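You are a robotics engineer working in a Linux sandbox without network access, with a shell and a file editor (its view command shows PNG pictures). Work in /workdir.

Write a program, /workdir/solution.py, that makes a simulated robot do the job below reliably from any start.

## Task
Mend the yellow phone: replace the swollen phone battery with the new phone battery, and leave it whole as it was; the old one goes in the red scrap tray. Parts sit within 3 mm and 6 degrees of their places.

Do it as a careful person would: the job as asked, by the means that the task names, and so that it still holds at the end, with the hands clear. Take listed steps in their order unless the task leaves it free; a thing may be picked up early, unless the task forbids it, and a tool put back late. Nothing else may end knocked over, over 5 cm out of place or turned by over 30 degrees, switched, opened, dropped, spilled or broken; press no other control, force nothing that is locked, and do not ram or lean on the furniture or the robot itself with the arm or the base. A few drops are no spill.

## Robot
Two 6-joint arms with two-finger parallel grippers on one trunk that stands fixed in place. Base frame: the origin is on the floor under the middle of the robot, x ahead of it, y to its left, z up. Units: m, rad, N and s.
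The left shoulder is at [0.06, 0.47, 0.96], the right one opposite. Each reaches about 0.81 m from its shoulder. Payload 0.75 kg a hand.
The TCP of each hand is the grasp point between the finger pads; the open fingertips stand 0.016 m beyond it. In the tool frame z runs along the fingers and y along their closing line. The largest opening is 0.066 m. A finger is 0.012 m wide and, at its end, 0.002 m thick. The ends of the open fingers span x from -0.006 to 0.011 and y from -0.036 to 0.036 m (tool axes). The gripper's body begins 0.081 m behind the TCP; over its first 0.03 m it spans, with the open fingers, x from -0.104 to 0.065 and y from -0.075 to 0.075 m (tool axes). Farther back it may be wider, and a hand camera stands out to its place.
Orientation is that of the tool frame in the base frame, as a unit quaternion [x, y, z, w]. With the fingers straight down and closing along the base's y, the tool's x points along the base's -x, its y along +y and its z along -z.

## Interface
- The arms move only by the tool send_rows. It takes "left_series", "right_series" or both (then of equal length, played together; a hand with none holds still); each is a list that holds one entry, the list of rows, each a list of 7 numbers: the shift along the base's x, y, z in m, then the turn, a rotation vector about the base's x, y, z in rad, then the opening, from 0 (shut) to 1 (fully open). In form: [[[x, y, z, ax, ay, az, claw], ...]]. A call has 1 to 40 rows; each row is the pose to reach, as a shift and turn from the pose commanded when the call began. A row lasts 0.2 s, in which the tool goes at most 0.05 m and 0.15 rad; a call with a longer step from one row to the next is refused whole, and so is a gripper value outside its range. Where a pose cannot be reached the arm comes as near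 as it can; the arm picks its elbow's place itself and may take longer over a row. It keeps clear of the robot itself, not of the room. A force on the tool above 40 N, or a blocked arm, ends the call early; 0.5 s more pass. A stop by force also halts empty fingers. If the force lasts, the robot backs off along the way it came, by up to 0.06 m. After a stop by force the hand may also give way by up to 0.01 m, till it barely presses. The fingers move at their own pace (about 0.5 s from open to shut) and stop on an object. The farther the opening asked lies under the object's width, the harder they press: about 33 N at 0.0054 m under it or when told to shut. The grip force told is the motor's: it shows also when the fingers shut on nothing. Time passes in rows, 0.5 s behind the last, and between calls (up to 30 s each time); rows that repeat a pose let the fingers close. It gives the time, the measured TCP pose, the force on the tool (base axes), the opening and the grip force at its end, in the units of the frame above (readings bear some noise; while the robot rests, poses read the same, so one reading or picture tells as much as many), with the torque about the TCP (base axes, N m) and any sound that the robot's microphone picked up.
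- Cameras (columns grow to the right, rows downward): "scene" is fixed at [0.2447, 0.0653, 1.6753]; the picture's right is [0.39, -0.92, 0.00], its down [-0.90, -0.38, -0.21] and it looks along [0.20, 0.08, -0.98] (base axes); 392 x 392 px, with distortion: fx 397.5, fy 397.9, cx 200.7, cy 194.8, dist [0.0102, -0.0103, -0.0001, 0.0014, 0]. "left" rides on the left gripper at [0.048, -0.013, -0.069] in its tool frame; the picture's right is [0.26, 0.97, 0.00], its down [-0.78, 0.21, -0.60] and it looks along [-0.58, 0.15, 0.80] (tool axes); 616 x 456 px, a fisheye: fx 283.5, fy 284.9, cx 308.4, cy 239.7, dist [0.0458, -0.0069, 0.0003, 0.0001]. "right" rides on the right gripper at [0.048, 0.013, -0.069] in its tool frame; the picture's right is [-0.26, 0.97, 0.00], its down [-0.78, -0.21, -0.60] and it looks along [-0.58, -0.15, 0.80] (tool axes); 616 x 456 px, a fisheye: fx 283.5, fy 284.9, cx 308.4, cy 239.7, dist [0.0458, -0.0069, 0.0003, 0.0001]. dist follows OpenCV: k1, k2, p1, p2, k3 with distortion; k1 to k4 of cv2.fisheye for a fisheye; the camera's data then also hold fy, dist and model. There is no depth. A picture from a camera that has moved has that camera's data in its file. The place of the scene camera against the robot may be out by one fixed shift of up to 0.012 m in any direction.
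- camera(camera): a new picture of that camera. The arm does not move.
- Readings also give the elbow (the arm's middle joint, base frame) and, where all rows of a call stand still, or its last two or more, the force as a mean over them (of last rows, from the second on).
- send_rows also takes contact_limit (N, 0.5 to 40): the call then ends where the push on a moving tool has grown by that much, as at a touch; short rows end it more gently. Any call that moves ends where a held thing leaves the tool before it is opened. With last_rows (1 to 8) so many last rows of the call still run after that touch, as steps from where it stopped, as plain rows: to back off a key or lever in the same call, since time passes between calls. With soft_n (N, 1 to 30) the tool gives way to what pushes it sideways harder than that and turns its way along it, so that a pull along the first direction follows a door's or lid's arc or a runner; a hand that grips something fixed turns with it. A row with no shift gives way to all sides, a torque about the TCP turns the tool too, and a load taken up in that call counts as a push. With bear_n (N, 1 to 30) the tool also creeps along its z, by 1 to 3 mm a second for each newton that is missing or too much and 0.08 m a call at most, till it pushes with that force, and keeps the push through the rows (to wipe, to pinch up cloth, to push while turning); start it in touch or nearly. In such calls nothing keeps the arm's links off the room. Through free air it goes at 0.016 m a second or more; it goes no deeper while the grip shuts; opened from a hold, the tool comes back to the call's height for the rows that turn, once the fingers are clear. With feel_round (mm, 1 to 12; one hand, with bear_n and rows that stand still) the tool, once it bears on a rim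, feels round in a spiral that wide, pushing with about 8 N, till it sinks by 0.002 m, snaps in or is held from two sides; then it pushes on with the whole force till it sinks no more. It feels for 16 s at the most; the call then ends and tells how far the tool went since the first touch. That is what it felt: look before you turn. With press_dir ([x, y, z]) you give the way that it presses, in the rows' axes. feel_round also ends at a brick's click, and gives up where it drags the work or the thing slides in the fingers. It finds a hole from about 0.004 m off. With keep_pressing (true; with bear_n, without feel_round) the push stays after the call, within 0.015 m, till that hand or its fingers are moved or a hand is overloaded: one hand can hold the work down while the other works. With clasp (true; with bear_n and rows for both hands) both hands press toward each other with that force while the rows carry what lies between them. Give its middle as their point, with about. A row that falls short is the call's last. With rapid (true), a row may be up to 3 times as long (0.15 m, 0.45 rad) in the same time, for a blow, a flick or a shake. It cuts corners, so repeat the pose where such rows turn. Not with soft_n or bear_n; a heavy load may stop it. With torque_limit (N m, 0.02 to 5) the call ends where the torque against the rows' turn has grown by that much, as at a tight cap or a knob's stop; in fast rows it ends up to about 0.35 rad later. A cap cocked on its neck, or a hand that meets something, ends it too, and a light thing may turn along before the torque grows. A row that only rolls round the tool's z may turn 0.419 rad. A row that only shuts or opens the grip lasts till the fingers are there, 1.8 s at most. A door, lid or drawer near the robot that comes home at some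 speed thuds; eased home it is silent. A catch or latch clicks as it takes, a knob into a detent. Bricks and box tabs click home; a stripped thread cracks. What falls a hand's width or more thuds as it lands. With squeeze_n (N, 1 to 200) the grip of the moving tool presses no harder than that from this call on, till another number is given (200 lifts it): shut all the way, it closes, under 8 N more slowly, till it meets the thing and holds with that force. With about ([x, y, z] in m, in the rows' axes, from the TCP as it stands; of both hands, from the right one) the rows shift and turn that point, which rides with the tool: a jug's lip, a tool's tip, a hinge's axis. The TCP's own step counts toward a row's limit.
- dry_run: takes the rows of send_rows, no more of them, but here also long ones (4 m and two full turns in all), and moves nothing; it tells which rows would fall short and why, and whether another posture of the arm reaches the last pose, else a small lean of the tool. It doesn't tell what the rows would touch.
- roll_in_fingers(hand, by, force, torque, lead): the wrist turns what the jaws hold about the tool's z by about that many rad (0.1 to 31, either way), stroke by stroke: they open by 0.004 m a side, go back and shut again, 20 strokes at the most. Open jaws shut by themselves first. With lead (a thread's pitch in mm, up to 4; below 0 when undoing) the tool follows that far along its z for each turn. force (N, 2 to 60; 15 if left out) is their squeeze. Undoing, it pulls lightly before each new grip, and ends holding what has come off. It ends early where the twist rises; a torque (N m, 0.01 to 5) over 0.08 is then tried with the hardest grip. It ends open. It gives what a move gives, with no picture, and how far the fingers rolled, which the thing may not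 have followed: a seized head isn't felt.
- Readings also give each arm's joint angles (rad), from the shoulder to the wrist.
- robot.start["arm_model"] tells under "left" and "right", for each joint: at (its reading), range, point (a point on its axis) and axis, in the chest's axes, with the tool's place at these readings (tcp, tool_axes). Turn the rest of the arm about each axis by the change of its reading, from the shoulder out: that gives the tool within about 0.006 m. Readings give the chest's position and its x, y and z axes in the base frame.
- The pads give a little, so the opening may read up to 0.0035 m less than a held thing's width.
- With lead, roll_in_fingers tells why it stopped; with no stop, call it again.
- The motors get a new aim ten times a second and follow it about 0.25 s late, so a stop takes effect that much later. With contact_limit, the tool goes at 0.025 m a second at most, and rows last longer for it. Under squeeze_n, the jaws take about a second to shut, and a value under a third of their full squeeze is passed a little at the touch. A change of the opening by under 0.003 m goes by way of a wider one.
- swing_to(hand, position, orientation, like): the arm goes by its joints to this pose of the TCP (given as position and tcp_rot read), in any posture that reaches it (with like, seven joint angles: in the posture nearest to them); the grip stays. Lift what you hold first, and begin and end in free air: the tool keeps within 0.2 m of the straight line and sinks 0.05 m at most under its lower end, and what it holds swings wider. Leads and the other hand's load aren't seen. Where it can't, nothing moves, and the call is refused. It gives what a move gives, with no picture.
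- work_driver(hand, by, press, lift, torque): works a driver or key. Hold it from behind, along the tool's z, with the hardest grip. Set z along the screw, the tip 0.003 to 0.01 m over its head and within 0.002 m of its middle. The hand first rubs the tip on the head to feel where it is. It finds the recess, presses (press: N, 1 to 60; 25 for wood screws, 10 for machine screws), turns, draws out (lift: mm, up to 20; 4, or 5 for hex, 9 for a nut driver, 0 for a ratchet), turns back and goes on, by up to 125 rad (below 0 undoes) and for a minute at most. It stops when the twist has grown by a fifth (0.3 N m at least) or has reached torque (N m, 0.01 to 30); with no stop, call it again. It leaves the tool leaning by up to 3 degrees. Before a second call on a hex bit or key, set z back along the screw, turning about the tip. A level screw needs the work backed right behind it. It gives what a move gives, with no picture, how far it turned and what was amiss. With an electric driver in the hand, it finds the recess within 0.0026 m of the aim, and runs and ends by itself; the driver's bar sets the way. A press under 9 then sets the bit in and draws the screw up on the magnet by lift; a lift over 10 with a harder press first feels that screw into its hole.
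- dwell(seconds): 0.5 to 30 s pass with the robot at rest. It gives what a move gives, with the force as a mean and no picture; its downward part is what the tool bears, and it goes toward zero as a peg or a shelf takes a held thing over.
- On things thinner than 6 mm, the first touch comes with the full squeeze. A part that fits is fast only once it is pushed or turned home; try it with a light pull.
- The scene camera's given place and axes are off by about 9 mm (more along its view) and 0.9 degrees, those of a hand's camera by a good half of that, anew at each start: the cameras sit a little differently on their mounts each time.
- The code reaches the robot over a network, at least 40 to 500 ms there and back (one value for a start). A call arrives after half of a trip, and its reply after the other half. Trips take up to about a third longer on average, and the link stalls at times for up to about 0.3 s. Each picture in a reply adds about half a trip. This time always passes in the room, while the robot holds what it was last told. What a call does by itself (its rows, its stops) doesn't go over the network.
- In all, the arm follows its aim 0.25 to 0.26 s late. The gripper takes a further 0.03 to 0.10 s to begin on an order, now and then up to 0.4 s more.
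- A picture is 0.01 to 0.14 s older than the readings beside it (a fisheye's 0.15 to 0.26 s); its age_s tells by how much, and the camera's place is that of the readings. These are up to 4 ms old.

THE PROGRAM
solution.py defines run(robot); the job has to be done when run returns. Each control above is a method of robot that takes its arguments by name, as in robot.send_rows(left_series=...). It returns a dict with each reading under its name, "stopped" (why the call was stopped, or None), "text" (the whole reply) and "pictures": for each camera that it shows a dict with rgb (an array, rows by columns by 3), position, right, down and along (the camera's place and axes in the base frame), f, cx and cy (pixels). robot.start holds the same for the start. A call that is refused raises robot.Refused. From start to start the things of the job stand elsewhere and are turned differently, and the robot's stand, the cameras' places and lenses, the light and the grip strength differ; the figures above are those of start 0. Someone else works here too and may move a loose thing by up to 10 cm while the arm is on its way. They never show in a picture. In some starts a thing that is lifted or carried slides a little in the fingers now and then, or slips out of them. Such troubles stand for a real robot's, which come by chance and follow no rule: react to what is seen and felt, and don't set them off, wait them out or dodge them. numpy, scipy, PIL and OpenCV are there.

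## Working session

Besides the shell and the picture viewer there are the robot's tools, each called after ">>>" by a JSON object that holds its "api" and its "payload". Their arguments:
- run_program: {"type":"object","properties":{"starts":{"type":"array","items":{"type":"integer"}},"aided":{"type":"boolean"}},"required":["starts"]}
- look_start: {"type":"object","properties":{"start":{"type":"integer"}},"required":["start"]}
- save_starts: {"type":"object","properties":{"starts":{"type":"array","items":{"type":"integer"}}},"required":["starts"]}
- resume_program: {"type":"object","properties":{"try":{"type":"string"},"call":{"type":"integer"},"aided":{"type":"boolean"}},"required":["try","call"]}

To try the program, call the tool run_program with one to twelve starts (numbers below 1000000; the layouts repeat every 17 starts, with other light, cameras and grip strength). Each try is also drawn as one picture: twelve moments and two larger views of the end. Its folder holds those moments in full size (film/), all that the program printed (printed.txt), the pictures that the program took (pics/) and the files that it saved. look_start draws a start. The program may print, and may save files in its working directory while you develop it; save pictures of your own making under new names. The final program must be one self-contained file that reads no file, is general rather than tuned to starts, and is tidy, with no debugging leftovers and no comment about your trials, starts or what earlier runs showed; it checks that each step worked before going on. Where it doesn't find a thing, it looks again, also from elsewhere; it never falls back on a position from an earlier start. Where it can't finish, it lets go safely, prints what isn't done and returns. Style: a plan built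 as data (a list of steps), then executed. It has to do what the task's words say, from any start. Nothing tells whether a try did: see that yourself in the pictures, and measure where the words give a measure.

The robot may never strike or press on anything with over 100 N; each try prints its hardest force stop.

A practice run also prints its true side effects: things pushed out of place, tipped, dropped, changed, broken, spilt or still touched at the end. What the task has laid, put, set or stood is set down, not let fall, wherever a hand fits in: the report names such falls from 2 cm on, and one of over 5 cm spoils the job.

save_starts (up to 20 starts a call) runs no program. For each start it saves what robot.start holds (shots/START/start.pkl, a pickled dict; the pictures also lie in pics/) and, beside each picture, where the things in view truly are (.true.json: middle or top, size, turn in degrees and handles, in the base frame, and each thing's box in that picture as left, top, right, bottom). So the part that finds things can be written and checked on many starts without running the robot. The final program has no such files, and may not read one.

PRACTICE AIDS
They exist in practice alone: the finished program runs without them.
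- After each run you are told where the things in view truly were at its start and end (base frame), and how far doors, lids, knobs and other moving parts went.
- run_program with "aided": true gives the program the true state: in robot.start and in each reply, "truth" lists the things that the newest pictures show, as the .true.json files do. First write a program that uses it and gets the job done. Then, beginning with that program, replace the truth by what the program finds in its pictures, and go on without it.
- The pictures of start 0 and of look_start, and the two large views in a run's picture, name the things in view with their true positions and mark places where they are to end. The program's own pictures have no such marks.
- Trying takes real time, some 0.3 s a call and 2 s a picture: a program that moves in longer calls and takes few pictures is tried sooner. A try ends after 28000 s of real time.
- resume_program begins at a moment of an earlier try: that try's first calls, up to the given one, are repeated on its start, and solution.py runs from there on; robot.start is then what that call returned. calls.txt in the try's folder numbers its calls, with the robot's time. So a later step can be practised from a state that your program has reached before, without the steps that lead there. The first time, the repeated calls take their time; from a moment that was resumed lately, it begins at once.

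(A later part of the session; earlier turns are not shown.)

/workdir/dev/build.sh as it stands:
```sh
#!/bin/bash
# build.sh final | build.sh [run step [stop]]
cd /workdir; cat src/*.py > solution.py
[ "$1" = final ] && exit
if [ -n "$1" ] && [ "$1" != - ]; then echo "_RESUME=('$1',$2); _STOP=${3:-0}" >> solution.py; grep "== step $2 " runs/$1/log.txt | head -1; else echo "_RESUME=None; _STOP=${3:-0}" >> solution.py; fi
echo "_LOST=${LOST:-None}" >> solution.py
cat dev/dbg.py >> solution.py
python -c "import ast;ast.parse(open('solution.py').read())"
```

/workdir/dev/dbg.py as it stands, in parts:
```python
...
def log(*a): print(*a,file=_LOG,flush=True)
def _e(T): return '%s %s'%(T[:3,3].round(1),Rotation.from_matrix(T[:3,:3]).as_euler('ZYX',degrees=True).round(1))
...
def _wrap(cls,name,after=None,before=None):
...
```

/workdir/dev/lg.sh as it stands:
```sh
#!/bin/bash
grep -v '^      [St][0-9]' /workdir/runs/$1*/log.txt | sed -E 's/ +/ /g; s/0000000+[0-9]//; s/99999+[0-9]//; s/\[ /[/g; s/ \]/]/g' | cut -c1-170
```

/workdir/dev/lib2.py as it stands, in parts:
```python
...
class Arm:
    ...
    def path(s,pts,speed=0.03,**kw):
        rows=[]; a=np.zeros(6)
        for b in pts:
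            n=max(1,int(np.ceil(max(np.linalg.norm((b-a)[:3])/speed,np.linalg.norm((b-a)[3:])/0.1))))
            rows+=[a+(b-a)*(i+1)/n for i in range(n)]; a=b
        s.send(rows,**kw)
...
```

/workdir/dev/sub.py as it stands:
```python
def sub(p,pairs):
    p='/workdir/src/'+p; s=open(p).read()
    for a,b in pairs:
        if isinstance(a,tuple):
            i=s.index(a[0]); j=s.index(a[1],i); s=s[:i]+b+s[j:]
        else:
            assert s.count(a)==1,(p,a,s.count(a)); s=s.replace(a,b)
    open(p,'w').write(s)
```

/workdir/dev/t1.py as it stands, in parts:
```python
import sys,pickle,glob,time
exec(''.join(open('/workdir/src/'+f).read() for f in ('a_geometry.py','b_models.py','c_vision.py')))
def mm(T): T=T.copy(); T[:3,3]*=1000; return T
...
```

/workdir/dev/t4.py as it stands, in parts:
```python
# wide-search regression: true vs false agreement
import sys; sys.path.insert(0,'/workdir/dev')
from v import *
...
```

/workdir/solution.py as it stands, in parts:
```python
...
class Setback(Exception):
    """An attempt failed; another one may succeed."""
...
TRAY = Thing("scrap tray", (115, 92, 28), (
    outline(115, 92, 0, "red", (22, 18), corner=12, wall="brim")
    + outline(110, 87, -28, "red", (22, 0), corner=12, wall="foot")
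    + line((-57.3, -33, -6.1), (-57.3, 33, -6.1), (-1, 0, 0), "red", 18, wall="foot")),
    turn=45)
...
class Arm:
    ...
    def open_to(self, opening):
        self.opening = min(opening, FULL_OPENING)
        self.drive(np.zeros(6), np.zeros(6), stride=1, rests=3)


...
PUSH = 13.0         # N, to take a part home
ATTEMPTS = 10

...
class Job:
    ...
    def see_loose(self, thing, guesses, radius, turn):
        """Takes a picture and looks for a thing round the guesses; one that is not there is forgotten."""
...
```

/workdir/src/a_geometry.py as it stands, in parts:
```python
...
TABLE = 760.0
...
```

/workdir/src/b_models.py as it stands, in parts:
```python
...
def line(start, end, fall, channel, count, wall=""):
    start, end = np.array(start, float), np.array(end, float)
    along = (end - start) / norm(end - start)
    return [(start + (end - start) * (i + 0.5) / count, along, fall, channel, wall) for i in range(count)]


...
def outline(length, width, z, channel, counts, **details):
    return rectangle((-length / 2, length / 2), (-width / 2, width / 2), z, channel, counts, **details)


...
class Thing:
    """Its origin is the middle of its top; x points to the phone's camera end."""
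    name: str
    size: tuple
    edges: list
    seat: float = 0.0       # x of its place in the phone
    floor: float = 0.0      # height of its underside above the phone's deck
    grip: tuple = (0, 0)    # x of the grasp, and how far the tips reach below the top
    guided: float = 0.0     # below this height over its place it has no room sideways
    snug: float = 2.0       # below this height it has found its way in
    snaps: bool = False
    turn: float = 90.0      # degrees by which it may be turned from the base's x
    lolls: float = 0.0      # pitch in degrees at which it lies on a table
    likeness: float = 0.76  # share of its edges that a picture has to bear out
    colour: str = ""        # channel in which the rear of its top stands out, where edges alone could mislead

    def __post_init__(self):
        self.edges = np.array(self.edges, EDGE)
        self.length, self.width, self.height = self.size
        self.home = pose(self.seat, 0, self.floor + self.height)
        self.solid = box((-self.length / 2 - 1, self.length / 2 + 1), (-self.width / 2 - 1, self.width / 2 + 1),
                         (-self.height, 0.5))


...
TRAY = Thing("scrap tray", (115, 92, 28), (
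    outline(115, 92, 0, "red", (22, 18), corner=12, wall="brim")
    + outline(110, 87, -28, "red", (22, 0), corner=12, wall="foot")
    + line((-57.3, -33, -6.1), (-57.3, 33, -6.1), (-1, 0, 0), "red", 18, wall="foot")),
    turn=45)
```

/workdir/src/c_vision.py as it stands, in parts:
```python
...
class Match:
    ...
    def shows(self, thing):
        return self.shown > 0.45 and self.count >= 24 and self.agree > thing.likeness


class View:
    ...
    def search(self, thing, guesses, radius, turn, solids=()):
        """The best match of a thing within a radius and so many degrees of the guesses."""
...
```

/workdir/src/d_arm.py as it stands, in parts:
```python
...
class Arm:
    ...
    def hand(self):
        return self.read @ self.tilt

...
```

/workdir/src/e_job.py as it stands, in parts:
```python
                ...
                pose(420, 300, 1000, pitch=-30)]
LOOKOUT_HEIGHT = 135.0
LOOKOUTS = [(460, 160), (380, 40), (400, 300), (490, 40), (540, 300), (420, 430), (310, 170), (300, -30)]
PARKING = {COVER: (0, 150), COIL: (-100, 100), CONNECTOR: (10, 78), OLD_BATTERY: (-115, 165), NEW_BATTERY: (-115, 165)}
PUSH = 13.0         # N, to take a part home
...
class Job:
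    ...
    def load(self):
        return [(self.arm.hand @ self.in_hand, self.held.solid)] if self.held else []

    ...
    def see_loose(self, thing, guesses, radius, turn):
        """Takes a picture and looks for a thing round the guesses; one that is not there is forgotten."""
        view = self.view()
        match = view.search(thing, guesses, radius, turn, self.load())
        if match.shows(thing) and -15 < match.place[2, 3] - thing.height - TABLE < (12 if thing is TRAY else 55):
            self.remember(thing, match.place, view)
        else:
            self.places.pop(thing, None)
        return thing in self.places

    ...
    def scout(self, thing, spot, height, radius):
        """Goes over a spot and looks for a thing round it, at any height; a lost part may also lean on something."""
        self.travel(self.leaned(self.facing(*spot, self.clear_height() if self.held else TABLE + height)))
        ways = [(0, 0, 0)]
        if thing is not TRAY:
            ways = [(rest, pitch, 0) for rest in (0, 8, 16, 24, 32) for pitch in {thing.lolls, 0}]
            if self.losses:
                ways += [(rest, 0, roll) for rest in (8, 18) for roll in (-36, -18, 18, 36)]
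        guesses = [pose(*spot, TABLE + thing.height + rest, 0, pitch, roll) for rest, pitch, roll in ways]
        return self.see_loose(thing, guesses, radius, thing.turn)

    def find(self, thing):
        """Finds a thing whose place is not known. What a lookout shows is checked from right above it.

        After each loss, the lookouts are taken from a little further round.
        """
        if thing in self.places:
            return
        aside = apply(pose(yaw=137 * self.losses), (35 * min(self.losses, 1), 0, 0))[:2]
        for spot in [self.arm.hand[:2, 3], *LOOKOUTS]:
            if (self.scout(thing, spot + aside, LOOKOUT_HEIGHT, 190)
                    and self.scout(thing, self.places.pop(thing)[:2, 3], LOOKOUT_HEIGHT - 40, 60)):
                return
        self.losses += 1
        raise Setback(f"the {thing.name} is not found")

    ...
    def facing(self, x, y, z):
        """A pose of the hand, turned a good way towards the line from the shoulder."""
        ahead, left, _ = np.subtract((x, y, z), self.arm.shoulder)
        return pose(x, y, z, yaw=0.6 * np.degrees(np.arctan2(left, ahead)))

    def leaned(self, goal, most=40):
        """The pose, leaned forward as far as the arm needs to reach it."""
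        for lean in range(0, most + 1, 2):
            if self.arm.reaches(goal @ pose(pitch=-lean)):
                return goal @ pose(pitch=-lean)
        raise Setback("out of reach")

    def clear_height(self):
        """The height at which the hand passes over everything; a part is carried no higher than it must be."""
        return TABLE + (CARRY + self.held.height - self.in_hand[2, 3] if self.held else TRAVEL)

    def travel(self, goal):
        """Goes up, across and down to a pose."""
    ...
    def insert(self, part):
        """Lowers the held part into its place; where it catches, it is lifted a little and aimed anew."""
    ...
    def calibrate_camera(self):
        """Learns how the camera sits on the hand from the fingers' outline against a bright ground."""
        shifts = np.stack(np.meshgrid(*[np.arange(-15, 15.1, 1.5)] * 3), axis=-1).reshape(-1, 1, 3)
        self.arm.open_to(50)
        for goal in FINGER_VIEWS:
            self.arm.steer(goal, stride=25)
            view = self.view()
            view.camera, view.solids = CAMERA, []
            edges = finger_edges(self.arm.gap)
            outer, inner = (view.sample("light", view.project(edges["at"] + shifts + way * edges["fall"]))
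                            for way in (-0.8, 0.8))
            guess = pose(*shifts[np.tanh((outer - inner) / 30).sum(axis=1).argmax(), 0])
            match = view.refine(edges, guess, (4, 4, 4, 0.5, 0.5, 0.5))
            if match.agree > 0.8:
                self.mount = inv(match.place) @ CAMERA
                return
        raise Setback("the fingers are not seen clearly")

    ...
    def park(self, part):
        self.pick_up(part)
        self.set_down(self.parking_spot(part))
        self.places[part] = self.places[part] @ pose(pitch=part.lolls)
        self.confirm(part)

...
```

View /workdir/w/m.png

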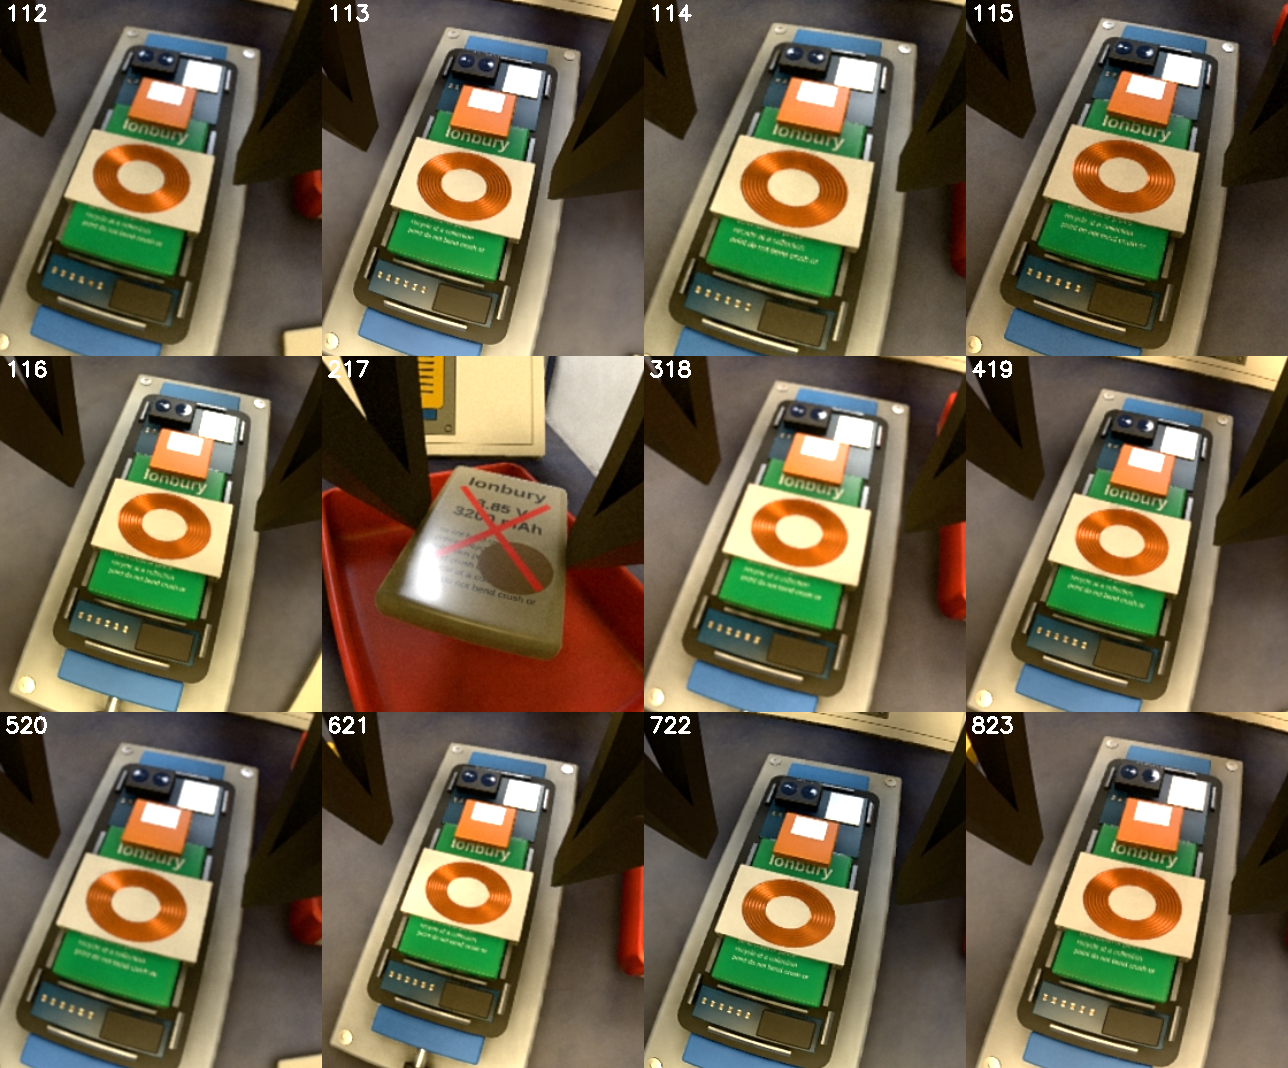

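View /workdir/runs/033_start217/film.png

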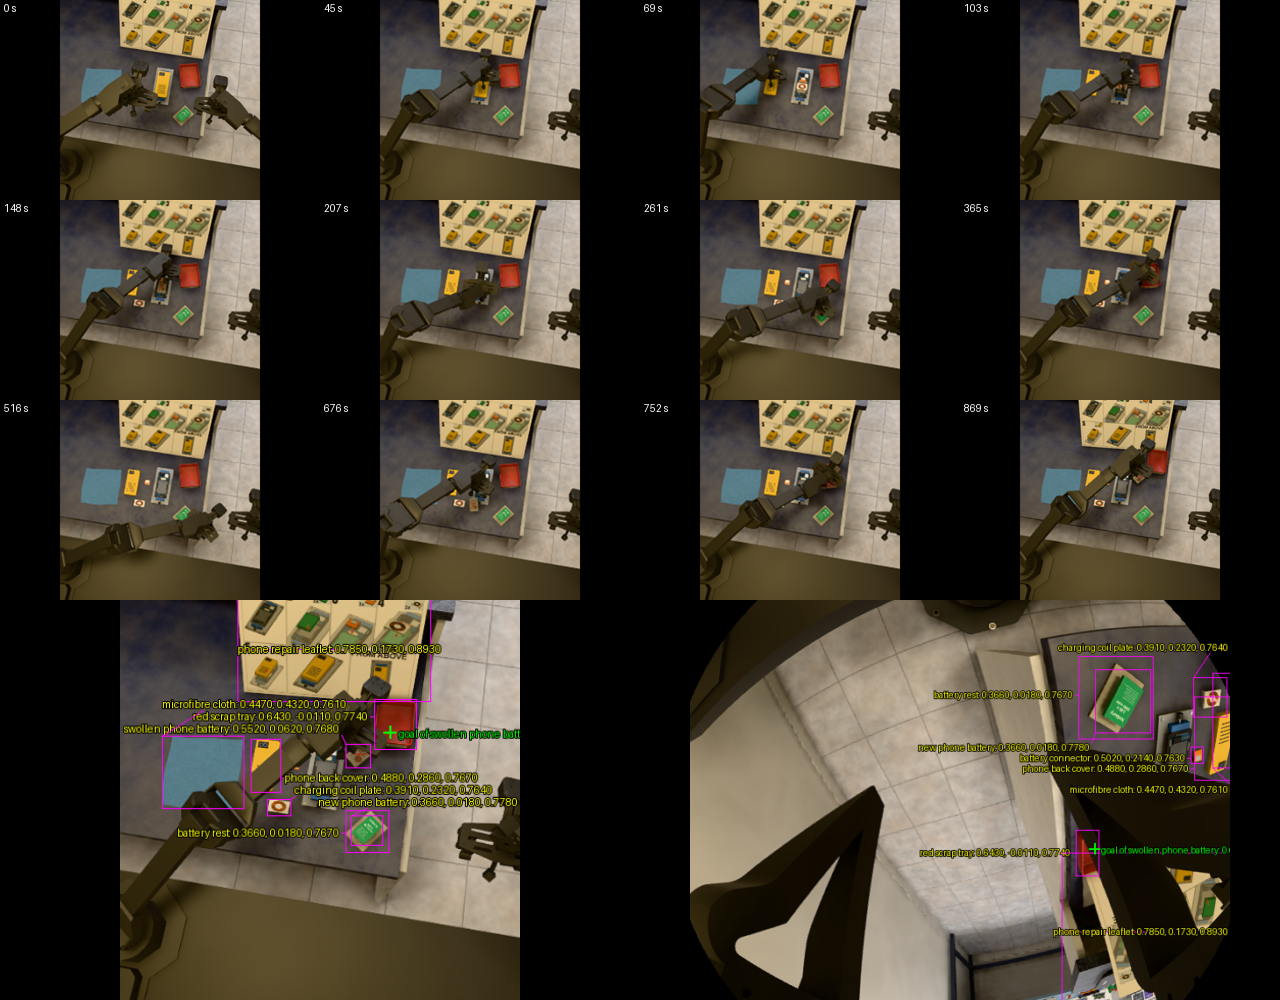

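```bash
cd /workdir && python - <<'EOF'
import glob,json,numpy as np
fs=sorted(glob.glob('runs/033_start217/pics/*_left.json'),key=lambda f:int(f.split('/')[-1].split('_')[0]))
calls=[l.split() for l in open('runs/033_start217/calls.txt') if 'camera' in l]
for f,c in list(zip(fs[1:],calls))[16:]:
    d=json.load(open(f)); print(f.split('/')[-1][:3],'c'+c[0],c[1][:-2],(np.array(d['position'])*1000).round().astype(int).tolist(),end=' | ')
EOF
```

```text
134 c108 187 [406, 166, 979] | 137 c111 192 [326, 53, 978] | 141 c114 198 [484, 52, 907] | 145 c118 204 [407, 116, 871] | 148 c120 207 [404, 119, 860] | 164 c135 228 [404, 119, 859] | 168 c138 234 [466, -2, 844] | 169 c139 234 [466, -2, 844] | 176 c146 245 [474, 29, 857] | 181 c150 249 [484, 36, 861] | 184 c153 256 [407, 168, 895] | 188 c156 262 [329, 56, 893] | 191 c159 269 [489, 47, 860] | 195 c162 279 [346, 302, 894] | 198 c165 288 [428, 56, 885] | 203 c169 294 [486, 46, 861] | 206 c172 303 [487, 298, 897] | 210 c175 310 [367, 421, 893] | 213 c178 319 [258, 182, 896] | 217 c181 326 [251, -9, 895] | 221 c185 331 [228, 14, 892] | 223 c187 338 [380, 190, 898] | 227 c190 344 [303, 81, 893] | 230 c193 352 [321, 325, 894] | 233 c196 361 [413, 75, 893] | 237 c199 367 [489, 44, 860] | 240 c202 376 [461, 320, 896] | 243 c205 383 [342, 443, 894] | 246 c207 390 [231, 208, 892] | 250 c211 399 [227, 15, 895] | 254 c215 403 [230, -19, 893] | 258 c218 412 [411, 134, 893] | 262 c222 419 [487, 43, 860] | 265 c225 426 [331, 22, 894] | 268 c228 433 [474, 38, 861] | 272 c231 437 [467, -1, 844] | 273 c232 437 [467, -1, 844] | 278 c237 444 [474, 2, 843] | 281 c240 451 [410, 135, 896] | 284 c243 457 [490, 44, 856] | 287 c245 462 [332, 22, 894] | 290 c248 471 [349, 269, 895] | 295 c253 482 [422, 28, 877] | 299 c256 491 [490, 264, 895] | 302 c259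 498 [370, 389, 894] | 305 c262 507 [262, 150, 894] | 308 c265 514 [251, -41, 892] | 314 c270 521 [276, -18, 893] | 316 c272 528 [429, 192, 896] | 318 c274 532 [351, 83, 896] | 321 c277 539 [490, 45, 858] | 325 c280 549 [370, 327, 894] | 329 c284 559 [450, 81, 886] | 336 c291 569 [490, 42, 863] | 341 c295 580 [510, 323, 895] | 344 c298 587 [390, 446, 894] | 346 c300 595 [280, 210, 894] | 349 c303 602 [272, 17, 894] | 355 c308 608 [238, 15, 893] | 358 c311 616 [372, 165, 895] | 363 c316 625 [475, 44, 863] | 366 c319 633 [294, 54, 894] | 370 c322 641 [312, 298, 893] | 378 c330 656 [398, 116, 980] | 383 c335 670 [346, 174, 940] | 389 c340 679 [375, 154, 980] | 391 c342 682 [435, 147, 978] | 393 c344 685 [355, 38, 976] | 396 c347 691 [375, 282, 980] | 399 c350 698 [442, 42, 954] | 403 c354 703 [484, 41, 903] | 409 c359 713 [309, 131, 835] | 414 c364 719 [302, 126, 822] | 426 c376 737 [300, 126, 832] | 430 c380 746 [468, 3, 848] | 431 c381 746 [468, 3, 848] | 441 c390 759 [499, 20, 843] | 445 c394 767 [437, 148, 895] | 447 c396 772 [484, 59, 865] | 449 c398 776 [357, 35, 893] | 452 c401 785 [375, 283, 892] | 456 c404 794 [446, 41, 872] | 458 c406 797 [480, 51, 864] | 462 c410 806 [516, 279, 894] | 465 c413 813 [396, 402, 894] | 468 c416 822 [287, 163, 893] | 471 c419 829 [278, -27, 891] | 477 c424 835 [273, 4, 894] | 479 c426 841 [400, 199, 898] | 482 c429 848 [322, 89, 892] | 489 c436 861 [486, 60, 865] | 
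```

```bash
cd /workdir && python - <<'EOF'
import cv2,numpy as np
ims=[]
for n in (141,169,181,191,273,441):
    im=cv2.imread('runs/033_start217/pics/%03d_left.png'%n)[::-1,::-1]; im=cv2.resize(im,None,fx=.8,fy=.8,interpolation=cv2.INTER_AREA)
    cv2.putText(im,str(n),(5,20),0,0.7,(255,255,255),2); ims.append(im)
cv2.imwrite('w/m.png',np.vstack([np.hstack(ims[:3]),np.hstack(ims[3:])]))
EOF
dev/build.sh - 0 7
```

```text
(no output)
```

View /workdir/w/m.png

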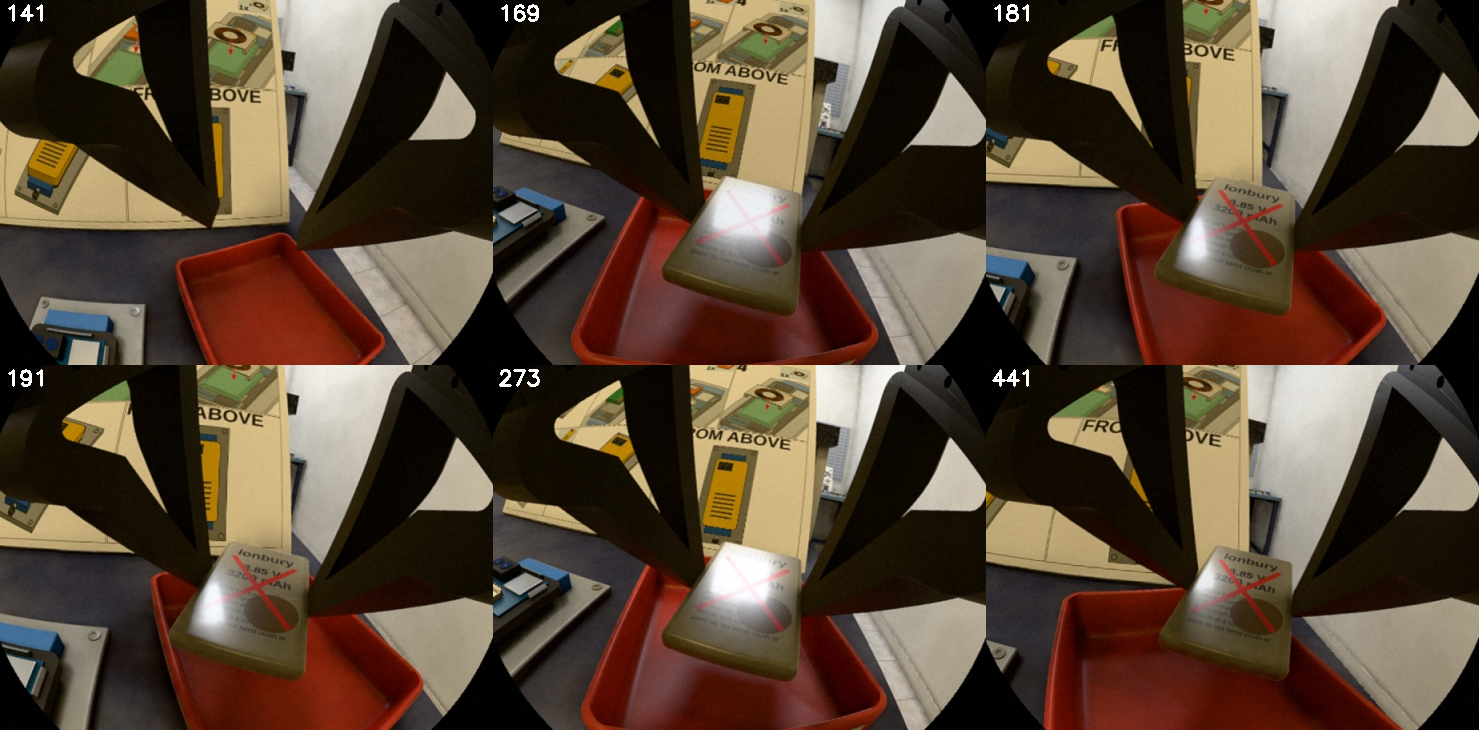

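```bash
cd /workdir && cat >> dev/dbg.py <<'EOF'
_wrap(View,'search',lambda s,m,th,*a,**k:th is TRAY and m.place is not None and log('    tray match',_e(m.place),'%.2f/%.2f'%(m.shown,m.agree),m.count))
EOF
dev/build.sh - 0 7; sed -i 's/^ATTEMPTS = 10/ATTEMPTS = 3/' solution.py
```

```text
(no output)
```

>>> {"api": "run_program", "payload": {"starts": [217], "aided": true}}

```text
start 217: the program ran to its end; ended at 394 s after 214 calls; force stops 0; side effects: none; picture: runs/034_start217/film.png
truly, at the start (base frame, m): new phone battery middle [0.366, 0.018, 0.778], turned -128.0 degrees; phone back cover middle [0.495, 0.138, 0.787], turned -90.0 degrees; red scrap tray top [0.563, 0.017, 0.764], turned -76.0 degrees; battery rest middle [0.366, 0.018, 0.767], turned -128.0 degrees; red scrap tray middle [0.563, 0.017, 0.774], turned -76.0 degrees; microfibre cloth middle [0.447, 0.432, 0.761], its own corners [[0.548, 0.352, 0.761], [0.529, 0.528, 0.761], [0.352, 0.51, 0.761], [0.371, 0.334, 0.761]], 100% lying open
truly, at the end (base frame, m): new phone battery middle [0.366, 0.018, 0.778], turned -128.0 degrees; charging coil plate middle [0.392, 0.231, 0.764], turned -89.0 degrees; battery connector middle [0.501, 0.214, 0.763], turned -89.0 degrees; phone back cover middle [0.489, 0.284, 0.767], turned -89.0 degrees; swollen phone battery middle [0.468, 0.082, 0.768], turned -95.0 degrees; red scrap tray top [0.626, -0.036, 0.764], turned -88.0 degrees; battery rest middle [0.366, 0.018, 0.767], turned -128.0 degrees; red scrap tray middle [0.626, -0.036, 0.774], turned -88.0 degrees; phone repair leaflet middle [0.773, 0.173, 0.893], turned -88.0 degrees; microfibre cloth middle [0.447, 0.432, 0.761], its own corners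 [[0.548, 0.352, 0.761], [0.529, 0.528, 0.761], [0.352, 0.51, 0.761], [0.371, 0.334, 0.761]], 100% lying open
put the swollen battery in the scrap tray: the scrap tray is not where it should be
put the swollen battery in the scrap tray: the scrap tray is not found
put the swollen battery in the scrap tray: out of reach
let go safely: the part slipped out of the fingers
Not done: put the swollen battery in the scrap tray
```

```bash
cd /workdir && dev/lg.sh 034 | sed -n '/step 6/,$p' | grep -v "loose" | head -44; echo; grep -h "scrap tray \[\|scrap tray False" runs/02[4-7]*/log.txt | python -c "
import sys,re,numpy as np
Z=[];S=[]
for l in sys.stdin:
    m=re.search(r'tray \[ *([-\d.]+) +([-\d.]+) +([-\d.]+) *\].*\] ([\d.]+)/([\d.]+)',l)
    if m: Z.append(float(m[3])-788); S.append(float(m[4]))
print(len(Z),np.percentile(Z,[0,5,50,95,100]),np.percentile(S,[0,5,25,50]))"
```

```text
== step 6 put the swollen battery in the scrap tray (call 116, t=198)
 tray match [507. 213.3 788.] [0. 0. 0.] 0.90/0.00 72
 tray match [571.2 23.9 785.6] [17.8 -0.3 1.7] 0.45/1.00 28
 tray match [564.9 7.7 788.5] [16.5 0.6 0.2] 0.69/1.00 40
 open 50 50.0 [-0.1 0.9 1.2] [486.8 133.7 818.1]
 phone@127 [498.9 132.7 783.6] [0.8 -0. -0.] 0.66/0.89* tilt [0.1 2. -1.2]
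 phone@129 [498.4 132.4 783.5] [0.7 0. 0.] 0.58/0.98 tilt [0.1 1.8 -1.2]
 lower False [-1.2 0.4 0.1] [-0.1 0.1 0.4] [-1.4 0.8 3.7]
 open 0 39.1 [-1.2 1.8 2.] [486.2 132.5 786.1]
 rose [486.3 132.7 805.4]
 held@142 [3.8 0.2 0.4] [-0.5 25.8 -0.3] 0.93/0.61*
 held@145 [4.1 0.3 -0.5] [0.4 25.7 1.6] 0.93/0.72
 tray match [565. 10.2 791.5] [16.2 1.8 0.9] 0.40/0.91 32
 ## SETBACK the scrap tray is not where it should be 
 ease [-1.4 1.6 -0.5] [554.8 0.7 808.5]
== step 6 put the swollen battery in the scrap tray (call 148, t=249)
 tray match [564.6 11.8 789.5] [15.5 0.1 0.5] 0.47/1.00 29
 tray match [565.5 11.8 789.1] [15.5 0.2 0.6] 0.40/0.97 32
 tray match [560.1 24.6 788.5] [13.2 1.2 2.6] 0.41/1.00 30
 tray match [565. 26.5 789.7] [13.4 0.4 0.5] 0.72/1.00 42
 tray match [565.7 13.8 789.] [16. -0.7 -0.2] 0.26/1.00 15
 tray match [436.7 262.6 787.3] [36.1 0.3 0.3] 0.44/0.11 35
 tray match [566.5 22.1 788.4] [14.6 0.7 0.7] 0.57/1.00 33
 tray match [565.8 12.3 789.] [16.1 -0.8 0.6] 0.26/1.00 15
 tray match [540. 300. 788.] [0. 0. 0.] 0.51/0.00 41
 tray match [420. 430. 788.] [0. 0. 0.] 0.59/0.00 47
 tray match [498.5 22.4 787.5] [17.4 -1.8 0.6] 0.86/0.25 69
 tray match [300. -30. 788.] [0. 0. 0.] 0.62/0.00 50
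 ## SETBACK the scrap tray is not found 
 ease [-1.2 2.8 -0.6] [301.5 -29.1 810.3]
== step 6 put the swollen battery in the scrap tray (call 186, t=335)
 tray match [276. -5.2 788.] [0. 0. 0.] 0.61/0.00 49
 tray match [565.1 24.3 785.8] [11.4 2.9 1.1] 0.34/1.00 27
 tray match [526.9 51.7 788.2] [13.9 0.4 -0.1] 0.74/0.40 43
 tray match [374.4 323.9 788.] [0. 0. 0.] 0.51/0.00 41
 tray match [570.9 20.8 784.4] [16. -1.1 2.3] 0.89/1.00 71
 tray match [628. -24.1 789.] [4. 1. 1.3] 0.48/0.83 36
 ## SETBACK out of reach 
 ease [1.2 -0.8 -1.1] [571. 21.2 810.7]
 !! 209 stopped in row 12 (left hand): the held thing left the tool; the commanded pose is now the measured one ['stopped in row 12 (left hand): the held thing left the t
 ## SETBACK the part slipped out of the fingers 
 ease [-2.4 2.2 -0.1] [500.7 125.3 810.2]
 ease [-2.4 1.7 0.1] [500.6 126. 814.]
== end (call 214, t=394)

164 [-15.2    -4.325  -0.3     7.3    13.3  ] [0.36   0.53   0.6075 0.73  ]
```

```bash
cd /workdir && cat > /tmp/p.py <<'EOF'
import sys; sys.path.insert(0,'/workdir/dev')
from sub import sub
sub('b_models.py',[
("    colour: str = \"\" ","    exposed: float = 0.45   # share of its edges that has to be in view\n    colour: str = \"\" "),
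("""    outline(115, 92, 0, "red", (22, 18), corner=12, wall="brim")
    + outline(110, 87, -28, "red", (22, 0), corner=12, wall="foot")
    + line((-57.3, -33, -6.1), (-57.3, 33, -6.1), (-1, 0, 0), "red", 18, wall="foot")),
    turn=45)""","""    outline(115, 92, 0, "red", (30, 24), corner=12, wall="brim")
    + outline(110, 87, -28, "red", (30, 0), corner=12, wall="foot")
    + line((-57.3, -33, -6.1), (-57.3, 33, -6.1), (-1, 0, 0), "red", 24, wall="foot")),
    turn=45, exposed=0.25)"""),
])
sub('c_vision.py',[("return self.shown > 0.45 and","return self.shown > thing.exposed and")])
sub('e_job.py',[
("-15 < match.place[2, 3] - thing.height - TABLE < (12 if thing is TRAY else 55)","-20 < match.place[2, 3] - thing.height - TABLE < (20 if thing is TRAY else 55)"),
("self.facing(*spot, self.clear_height() if self.held else TABLE + height)","self.facing(*spot, TABLE + height)"),
("""        \"\"\"Finds a thing whose place is not known. What a lookout shows is checked from right above it.

        After each loss, the lookouts are taken from a little further round.
        \"\"\"
        if thing in self.places:
            return
""","""        \"\"\"Finds a thing whose place is not known, with an empty hand.

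        What a lookout shows is checked from right above it. After each loss, the lookouts shift a little.
        \"\"\"
        if thing in self.places:
            return
        if self.held:
            self.park(self.held)
"""),
])
EOF
python /tmp/p.py; dev/build.sh final; cat dev/t4.py | head -30; sed -n '/def scrap/,/def fit/p' src/e_job.py
```

```text
# wide-search regression: true vs false agreement
import sys; sys.path.insert(0,'/workdir/dev')
from v import *
import collections
np.set_printoptions(suppress=True)
things=[globals()[n] for n in sys.argv[1].split(',')]; every=int(sys.argv[2]); R=collections.defaultdict(list)
files=[f for r in sys.argv[3:] for f in sorted(glob.glob('/workdir/runs/%s*/view_*.pkl'%r))][::every]
for f in files:
    run,n=f.split('/')[-2],int(f[-7:-4]); v=load_view(run,n); h=v.d['hand']
    if n<6 or not v.truth: continue
    for th in things:
        if v.d['held']==th.name: continue
        m=v.search(th,[pose(*h[:2,3],TABLE+th.height+r,pitch=q) for r in ((0,) if th is TRAY else (0,15,30)) for q in {th.lolls,0}],190,th.turn,v.d['load'])
        if m.place is None or m.shown<0.45 or m.count<24 or not TABLE-10<m.place[2,3]<TABLE+65: continue
        T=true_pose(v.truth,th); ok=T is not None and norm(T[:3,3]-m.place[:3,3])<30
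        R[th.name,ok].append((round(float(m.agree),2),run[:3]+'_'+run[9:],n))
for k in sorted(R):
    a=sorted(R[k]); print(k,len(a),a[:6] if k[1] else a[-5:], 'median',a[len(a)//2][0])
    def scrap(self, part):
        if part not in self.fitted and not self.held:
            self.find(part)
        self.find(TRAY)
        if part in self.places and self.lies_in_tray(part):
            return
        self.take(part, lean=min(slant(self.leaned(raised(self.place_in_tray(), 30))), 26))
        for _ in range(3):
            self.travel(self.leaned(self.holding(raised(self.place_in_tray(), CARRY - 4)), most=34))
            self.see_held(self.view())
            self.confirm(TRAY)
            if self.arm.off(self.holding(self.place_in_tray()))[0] < 8:
                break
        else:
            raise Setback("the hand does not get over the tray")
        goal = self.leaned(self.holding(raised(self.place_in_tray(), 30)), most=34)
        self.set_down(raised(goal @ self.in_hand, -30), room=6)
        self.places[part] = levelled(self.places[part])
        self.confirm(part)
        if not self.lies_in_tray(part):
            raise Setback(f"the {part.name} does not lie in the tray")

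    def fit(self, part):
```

```bash
cd /workdir && sed -i 's/m.shown<0.45/m.shown<th.exposed/; s/TABLE-10<m.place\[2,3\]<TABLE+65/TABLE+8<m.place[2,3]<TABLE+48/' dev/t4.py && time timeout 550 python dev/t4.py TRAY 5 026 034
```

```text
('scrap tray', np.False_) 53 [(0.62, '026_42', 28), (0.69, '026_36', 298), (0.71, '026_36', 64), (0.73, '026_41', 263), (0.78, '026_41', 134)] median 0.0
('scrap tray', np.True_) 85 [(0.17, '026_44', 102), (0.28, '034_217', 50), (0.37, '026_35', 245), (0.45, '034_217', 127), (0.47, '026_36', 112), (0.47, '026_39', 349)] median 0.97
real	1m10.878s
user	1m33.396s
sys	0m1.382s
```

```bash
cd /workdir && dev/build.sh 034_start217 6 7 && cat >> solution.py <<'EOF'
_c0=Job.confirm; _once=[1]
def _c(s,th):
    if th is TRAY and _once: _once.pop(); s.see_loose(th,[s.places[th]],30,30); s.places.pop(th,None); raise Setback('injected')
    _c0(s,th)
Job.confirm=_c
EOF
```

```text
== step 6 put the swollen battery in the scrap tray (call 116, t=198)
```

>>> {"api": "resume_program", "payload": {"try": "034_start217", "call": 116, "aided": true}}

```text
start 217: the program ran to its end; ended at 557 s after 176 calls; force stops 0; side effects: none; picture: runs/035_start217/film.png
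truly, at the start (base frame, m): new phone battery middle [0.366, 0.018, 0.778], turned -128.0 degrees; phone back cover middle [0.495, 0.138, 0.787], turned -90.0 degrees; red scrap tray top [0.563, 0.017, 0.764], turned -76.0 degrees; battery rest middle [0.366, 0.018, 0.767], turned -128.0 degrees; red scrap tray middle [0.563, 0.017, 0.774], turned -76.0 degrees; microfibre cloth middle [0.447, 0.432, 0.761], its own corners [[0.548, 0.352, 0.761], [0.529, 0.528, 0.761], [0.352, 0.51, 0.761], [0.371, 0.334, 0.761]], 100% lying open
truly, at the end (base frame, m): new phone battery middle [0.366, 0.018, 0.778], turned -128.0 degrees; charging coil plate middle [0.392, 0.231, 0.764], turned -89.0 degrees; battery connector middle [0.501, 0.214, 0.763], turned -89.0 degrees; phone back cover middle [0.489, 0.284, 0.767], turned -89.0 degrees; swollen phone battery middle [0.555, 0.011, 0.767], turned -99.0 degrees; red scrap tray top [0.563, 0.017, 0.764], turned -76.0 degrees; red scrap tray middle [0.563, 0.017, 0.774], turned -76.0 degrees; battery rest middle [0.366, 0.018, 0.767], turned -128.0 degrees; phone repair leaflet middle [0.764, 0.172, 0.893], turned -90.0 degrees; microfibre cloth middle [0.447, 0.432, 0.761], its own corners [[0.548, 0.352, 0.761], [0.529, 0.528, 0.761], [0.352, 0.51, 0.761], [0.371, 0.334, 0.761]], 100% lying open
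put the swollen battery in the scrap tray: injected
put the swollen battery in the scrap tray: the part slipped out of the fingers
put the swollen battery in the scrap tray: the scrap tray is not found
The battery is replaced and the phone is closed.
```

```bash
cd /workdir && dev/lg.sh 035 | sed 's/\[(\[.*//' | grep -v "tray match\|ease\|rose" | head -44; dev/build.sh final; awk 'length>120{print FILENAME": "FNR": "length}' solution.py
```

```text
== step 6 put the swollen battery in the scrap tray (call 116, t=0)
 loose@118 scrap tray False 0.88/0.00* 
 loose@121 scrap tray [575.3 22.8 782.3] [16.9 1.1 1.] 0.44/1.00* 
 loose@123 scrap tray [565.5 7.6 788.1] [16.3 1. 0.2] 0.69/1.00* 
 open 50 50.0 [0.2 -0.7 0.] [487.6 134.9 816.3]
 phone@127 [498.8 132.4 783.7] [0.9 -0. -0.] 0.62/0.89* tilt [0.1 2.1 -1.2]
 phone@130 [498.3 132.1 783.5] [0.6 0. -0.] 0.57/0.96 tilt [0.1 1.7 -1.2]
 lower False [-0.9 -0.4 0.1] [-0.4 -0.3 -0.3] [-1.2 1.1 2.2]
 open 0 38.8 [-2.4 1.9 2.2] [486.3 131.8 786.1]
 held@143 [2.8 0. 3.6] [0.3 26.3 0.5] 0.94/0.59*
 held@146 [3.7 0.2 0.] [-1.5 26.4 -3.7] 0.93/0.67*
 loose@147 scrap tray [565.1 11.2 791.8] [15.1 -0.5 -1.8] 0.39/1.00* 
 ## SETBACK injected 
== step 6 put the swollen battery in the scrap tray (call 149, t=251)
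 lower True [0.8 0.1 -2.] [-0.4 -0.2 0.3] [-0.5 0.5 6.1]
 open 49 48.5 [-2.7 2. 3.9] [379.2 296.4 766.8]
 loose@161 swollen battery [379.7 295.9 770.2] [2.6 0.6 -1.7] 1.00/0.97* 
 loose@166 scrap tray False 1.00/0.02* 
 loose@168 scrap tray [573.4 24.8 779.1] [16.2 -1.3 3.9] 0.67/1.00* 
 loose@172 scrap tray [566.8 11.9 787.9] [15. 0.9 0.3] 0.71/0.92* 
 open 50 50.0 [0.2 -1.2 0.7] [379.3 296.8 802.7]
 loose@176 swollen battery [379.4 296.2 769.3] [2.7 0.9 -1.1] 1.00/0.98* 
 loose@178 swollen battery [379.1 296. 769.1] [2.5 1. -1.2] 1.00/0.85* 
 lower True [-0.8 0.2 0.4] [-0. -0. 0.2] [-6.6 1.7 11.]
 open 0 39.1 [-2.2 3.6 6.7] [379.1 299.4 765.]
 !! 189 stopped in row 8 (left hand): the held thing left the tool; the commanded pose is now the measured one ['stopped in row 8 (left hand): the held thing left the too
 ## SETBACK the part slipped out of the fingers 
== step 6 put the swollen battery in the scrap tray (call 191, t=330)
 loose@194 swollen battery [374.2 311.9 765.6] [2.3 -0.4 1.7] 0.89/1.00* 
 loose@197 swollen battery [373.9 308. 766.2] [2.3 0.4 2.4] 0.95/1.00* 
 loose@199 scrap tray False 0.75/0.00* 
 loose@202 scrap tray False 0.73/0.03* 
 loose@204 scrap tray False 0.74/0.00* 
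 loose@207 scrap tray False 0.74/0.00* 
 loose@210 scrap tray False 0.74/0.00* 
 loose@213 scrap tray False 0.76/0.00* 
 loose@215 scrap tray False 0.78/0.00* 
 loose@217 scrap tray False 0.73/0.00* 
 loose@220 scrap tray False 0.77/0.00* 
 ## SETBACK the scrap tray is not found 
== step 6 put the swollen battery in the scrap tray (call 222, t=396)
 loose@224 swollen battery False 1.00/0.33* []
 loose@226 swollen battery False 1.00/0.36* 
 loose@229 swollen battery False 0.92/0.38* 
```

```bash
cd /workdir && dev/lg.sh 035 | sed 's/\[(\[.*//' | grep -v "tray match\|ease\|rose" | tail -n +45 | cut -c1-90; python dev/v.py 035_start217 3 0.6 202 204 210
```

```text
 loose@232 swollen battery [373.4 309.6 766.5] [2.6 0.1 1.4] 1.00/1.00* 
 loose@234 swollen battery [374. 307.9 766.4] [2.2 -0.2 1.9] 0.95/0.99* 
 loose@237 scrap tray False 0.76/0.06* 
 loose@241 scrap tray False 0.76/0.00* 
 loose@244 scrap tray False 0.75/0.00* 
 loose@247 scrap tray False 0.78/0.07* 
 loose@250 scrap tray [567.4 18.9 788.6] [16.5 0.2 1.7] 0.72/1.00* 
 loose@253 scrap tray [565. 12.4 789.1] [15.8 0.1 0.7] 0.67/0.99* 
 open 50 49.6 [0.4 0.8 0.6] [372.3 310.1 798.]
 loose@257 swollen battery [372. 296.7 769.7] [1.1 0.5 -0.3] 0.99/0.86* 
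 loose@261 swollen battery [370.9 297. 769.4] [0.8 1.4 -0.9] 1.00/0.82* 
 lower False [-0.9 0.7 0.2] [1.2 -0.3 0.3] [-1.1 0.8 2.1]
 open 0 38.8 [0.4 0.1 -0.1] [370.5 295.7 765.4]
 held@270 [4.4 0.4 -0.9] [1.4 25.7 2.7] 0.93/0.63*
 held@273 [4.4 0.4 -0.9] [1.4 25.7 2.7] 0.94/0.57*
 loose@274 scrap tray [565.6 12.1 790.8] [15.4 -0.2 -0.8] 0.39/1.00* 
 lower True [1.4 -1.5 2.5] [-1.3 -0. -0.1] [-2.8 2.2 4.4]
 open 46 45.9 [3.1 -4.2 -1.4] [555.9 3. 772.9]
 loose@292 swollen battery [561.4 4.5 768.8] [-8.4 -1.9 -2.8] 1.00/0.65* 
== end (call 292, t=556)
```

View /workdir/w/m.png

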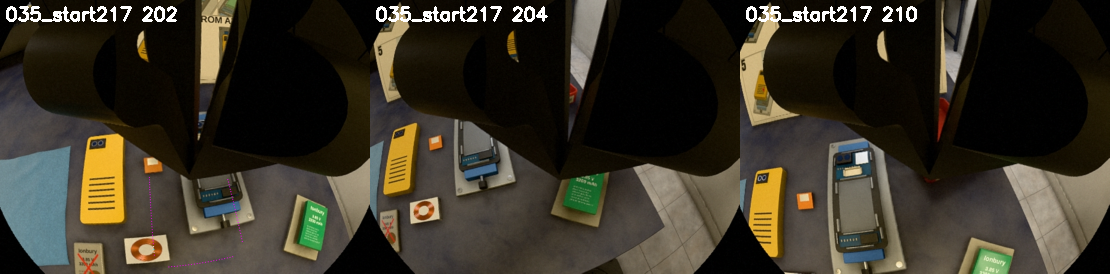

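```bash
cd /workdir && cat > /tmp/p.py <<'EOF'
import sys; sys.path.insert(0,'/workdir/dev')
from sub import sub
sub('e_job.py',[
("LOOKOUT_HEIGHT = 135.0\n","LOOKOUT_HEIGHT = 135.0\nLOOKOUT_OPENING = 50.0  # shut fingers would hide what lies ahead\n"),
("        self.travel(self.leaned(self.facing(*spot, TABLE + height)))\n","        self.travel(self.leaned(self.facing(*spot, TABLE + height)))\n        if self.arm.opening < LOOKOUT_OPENING:\n            self.arm.open_to(LOOKOUT_OPENING)\n"),
("self.arm.open_to(50)","self.arm.open_to(LOOKOUT_OPENING)"),
])
EOF
python /tmp/p.py; dev/build.sh final; awk 'length>120{print FILENAME": "FNR": "length}' solution.py; python -c "import solution"; cp solution.py dev/solution_036.py
```

```text
(no output)
```

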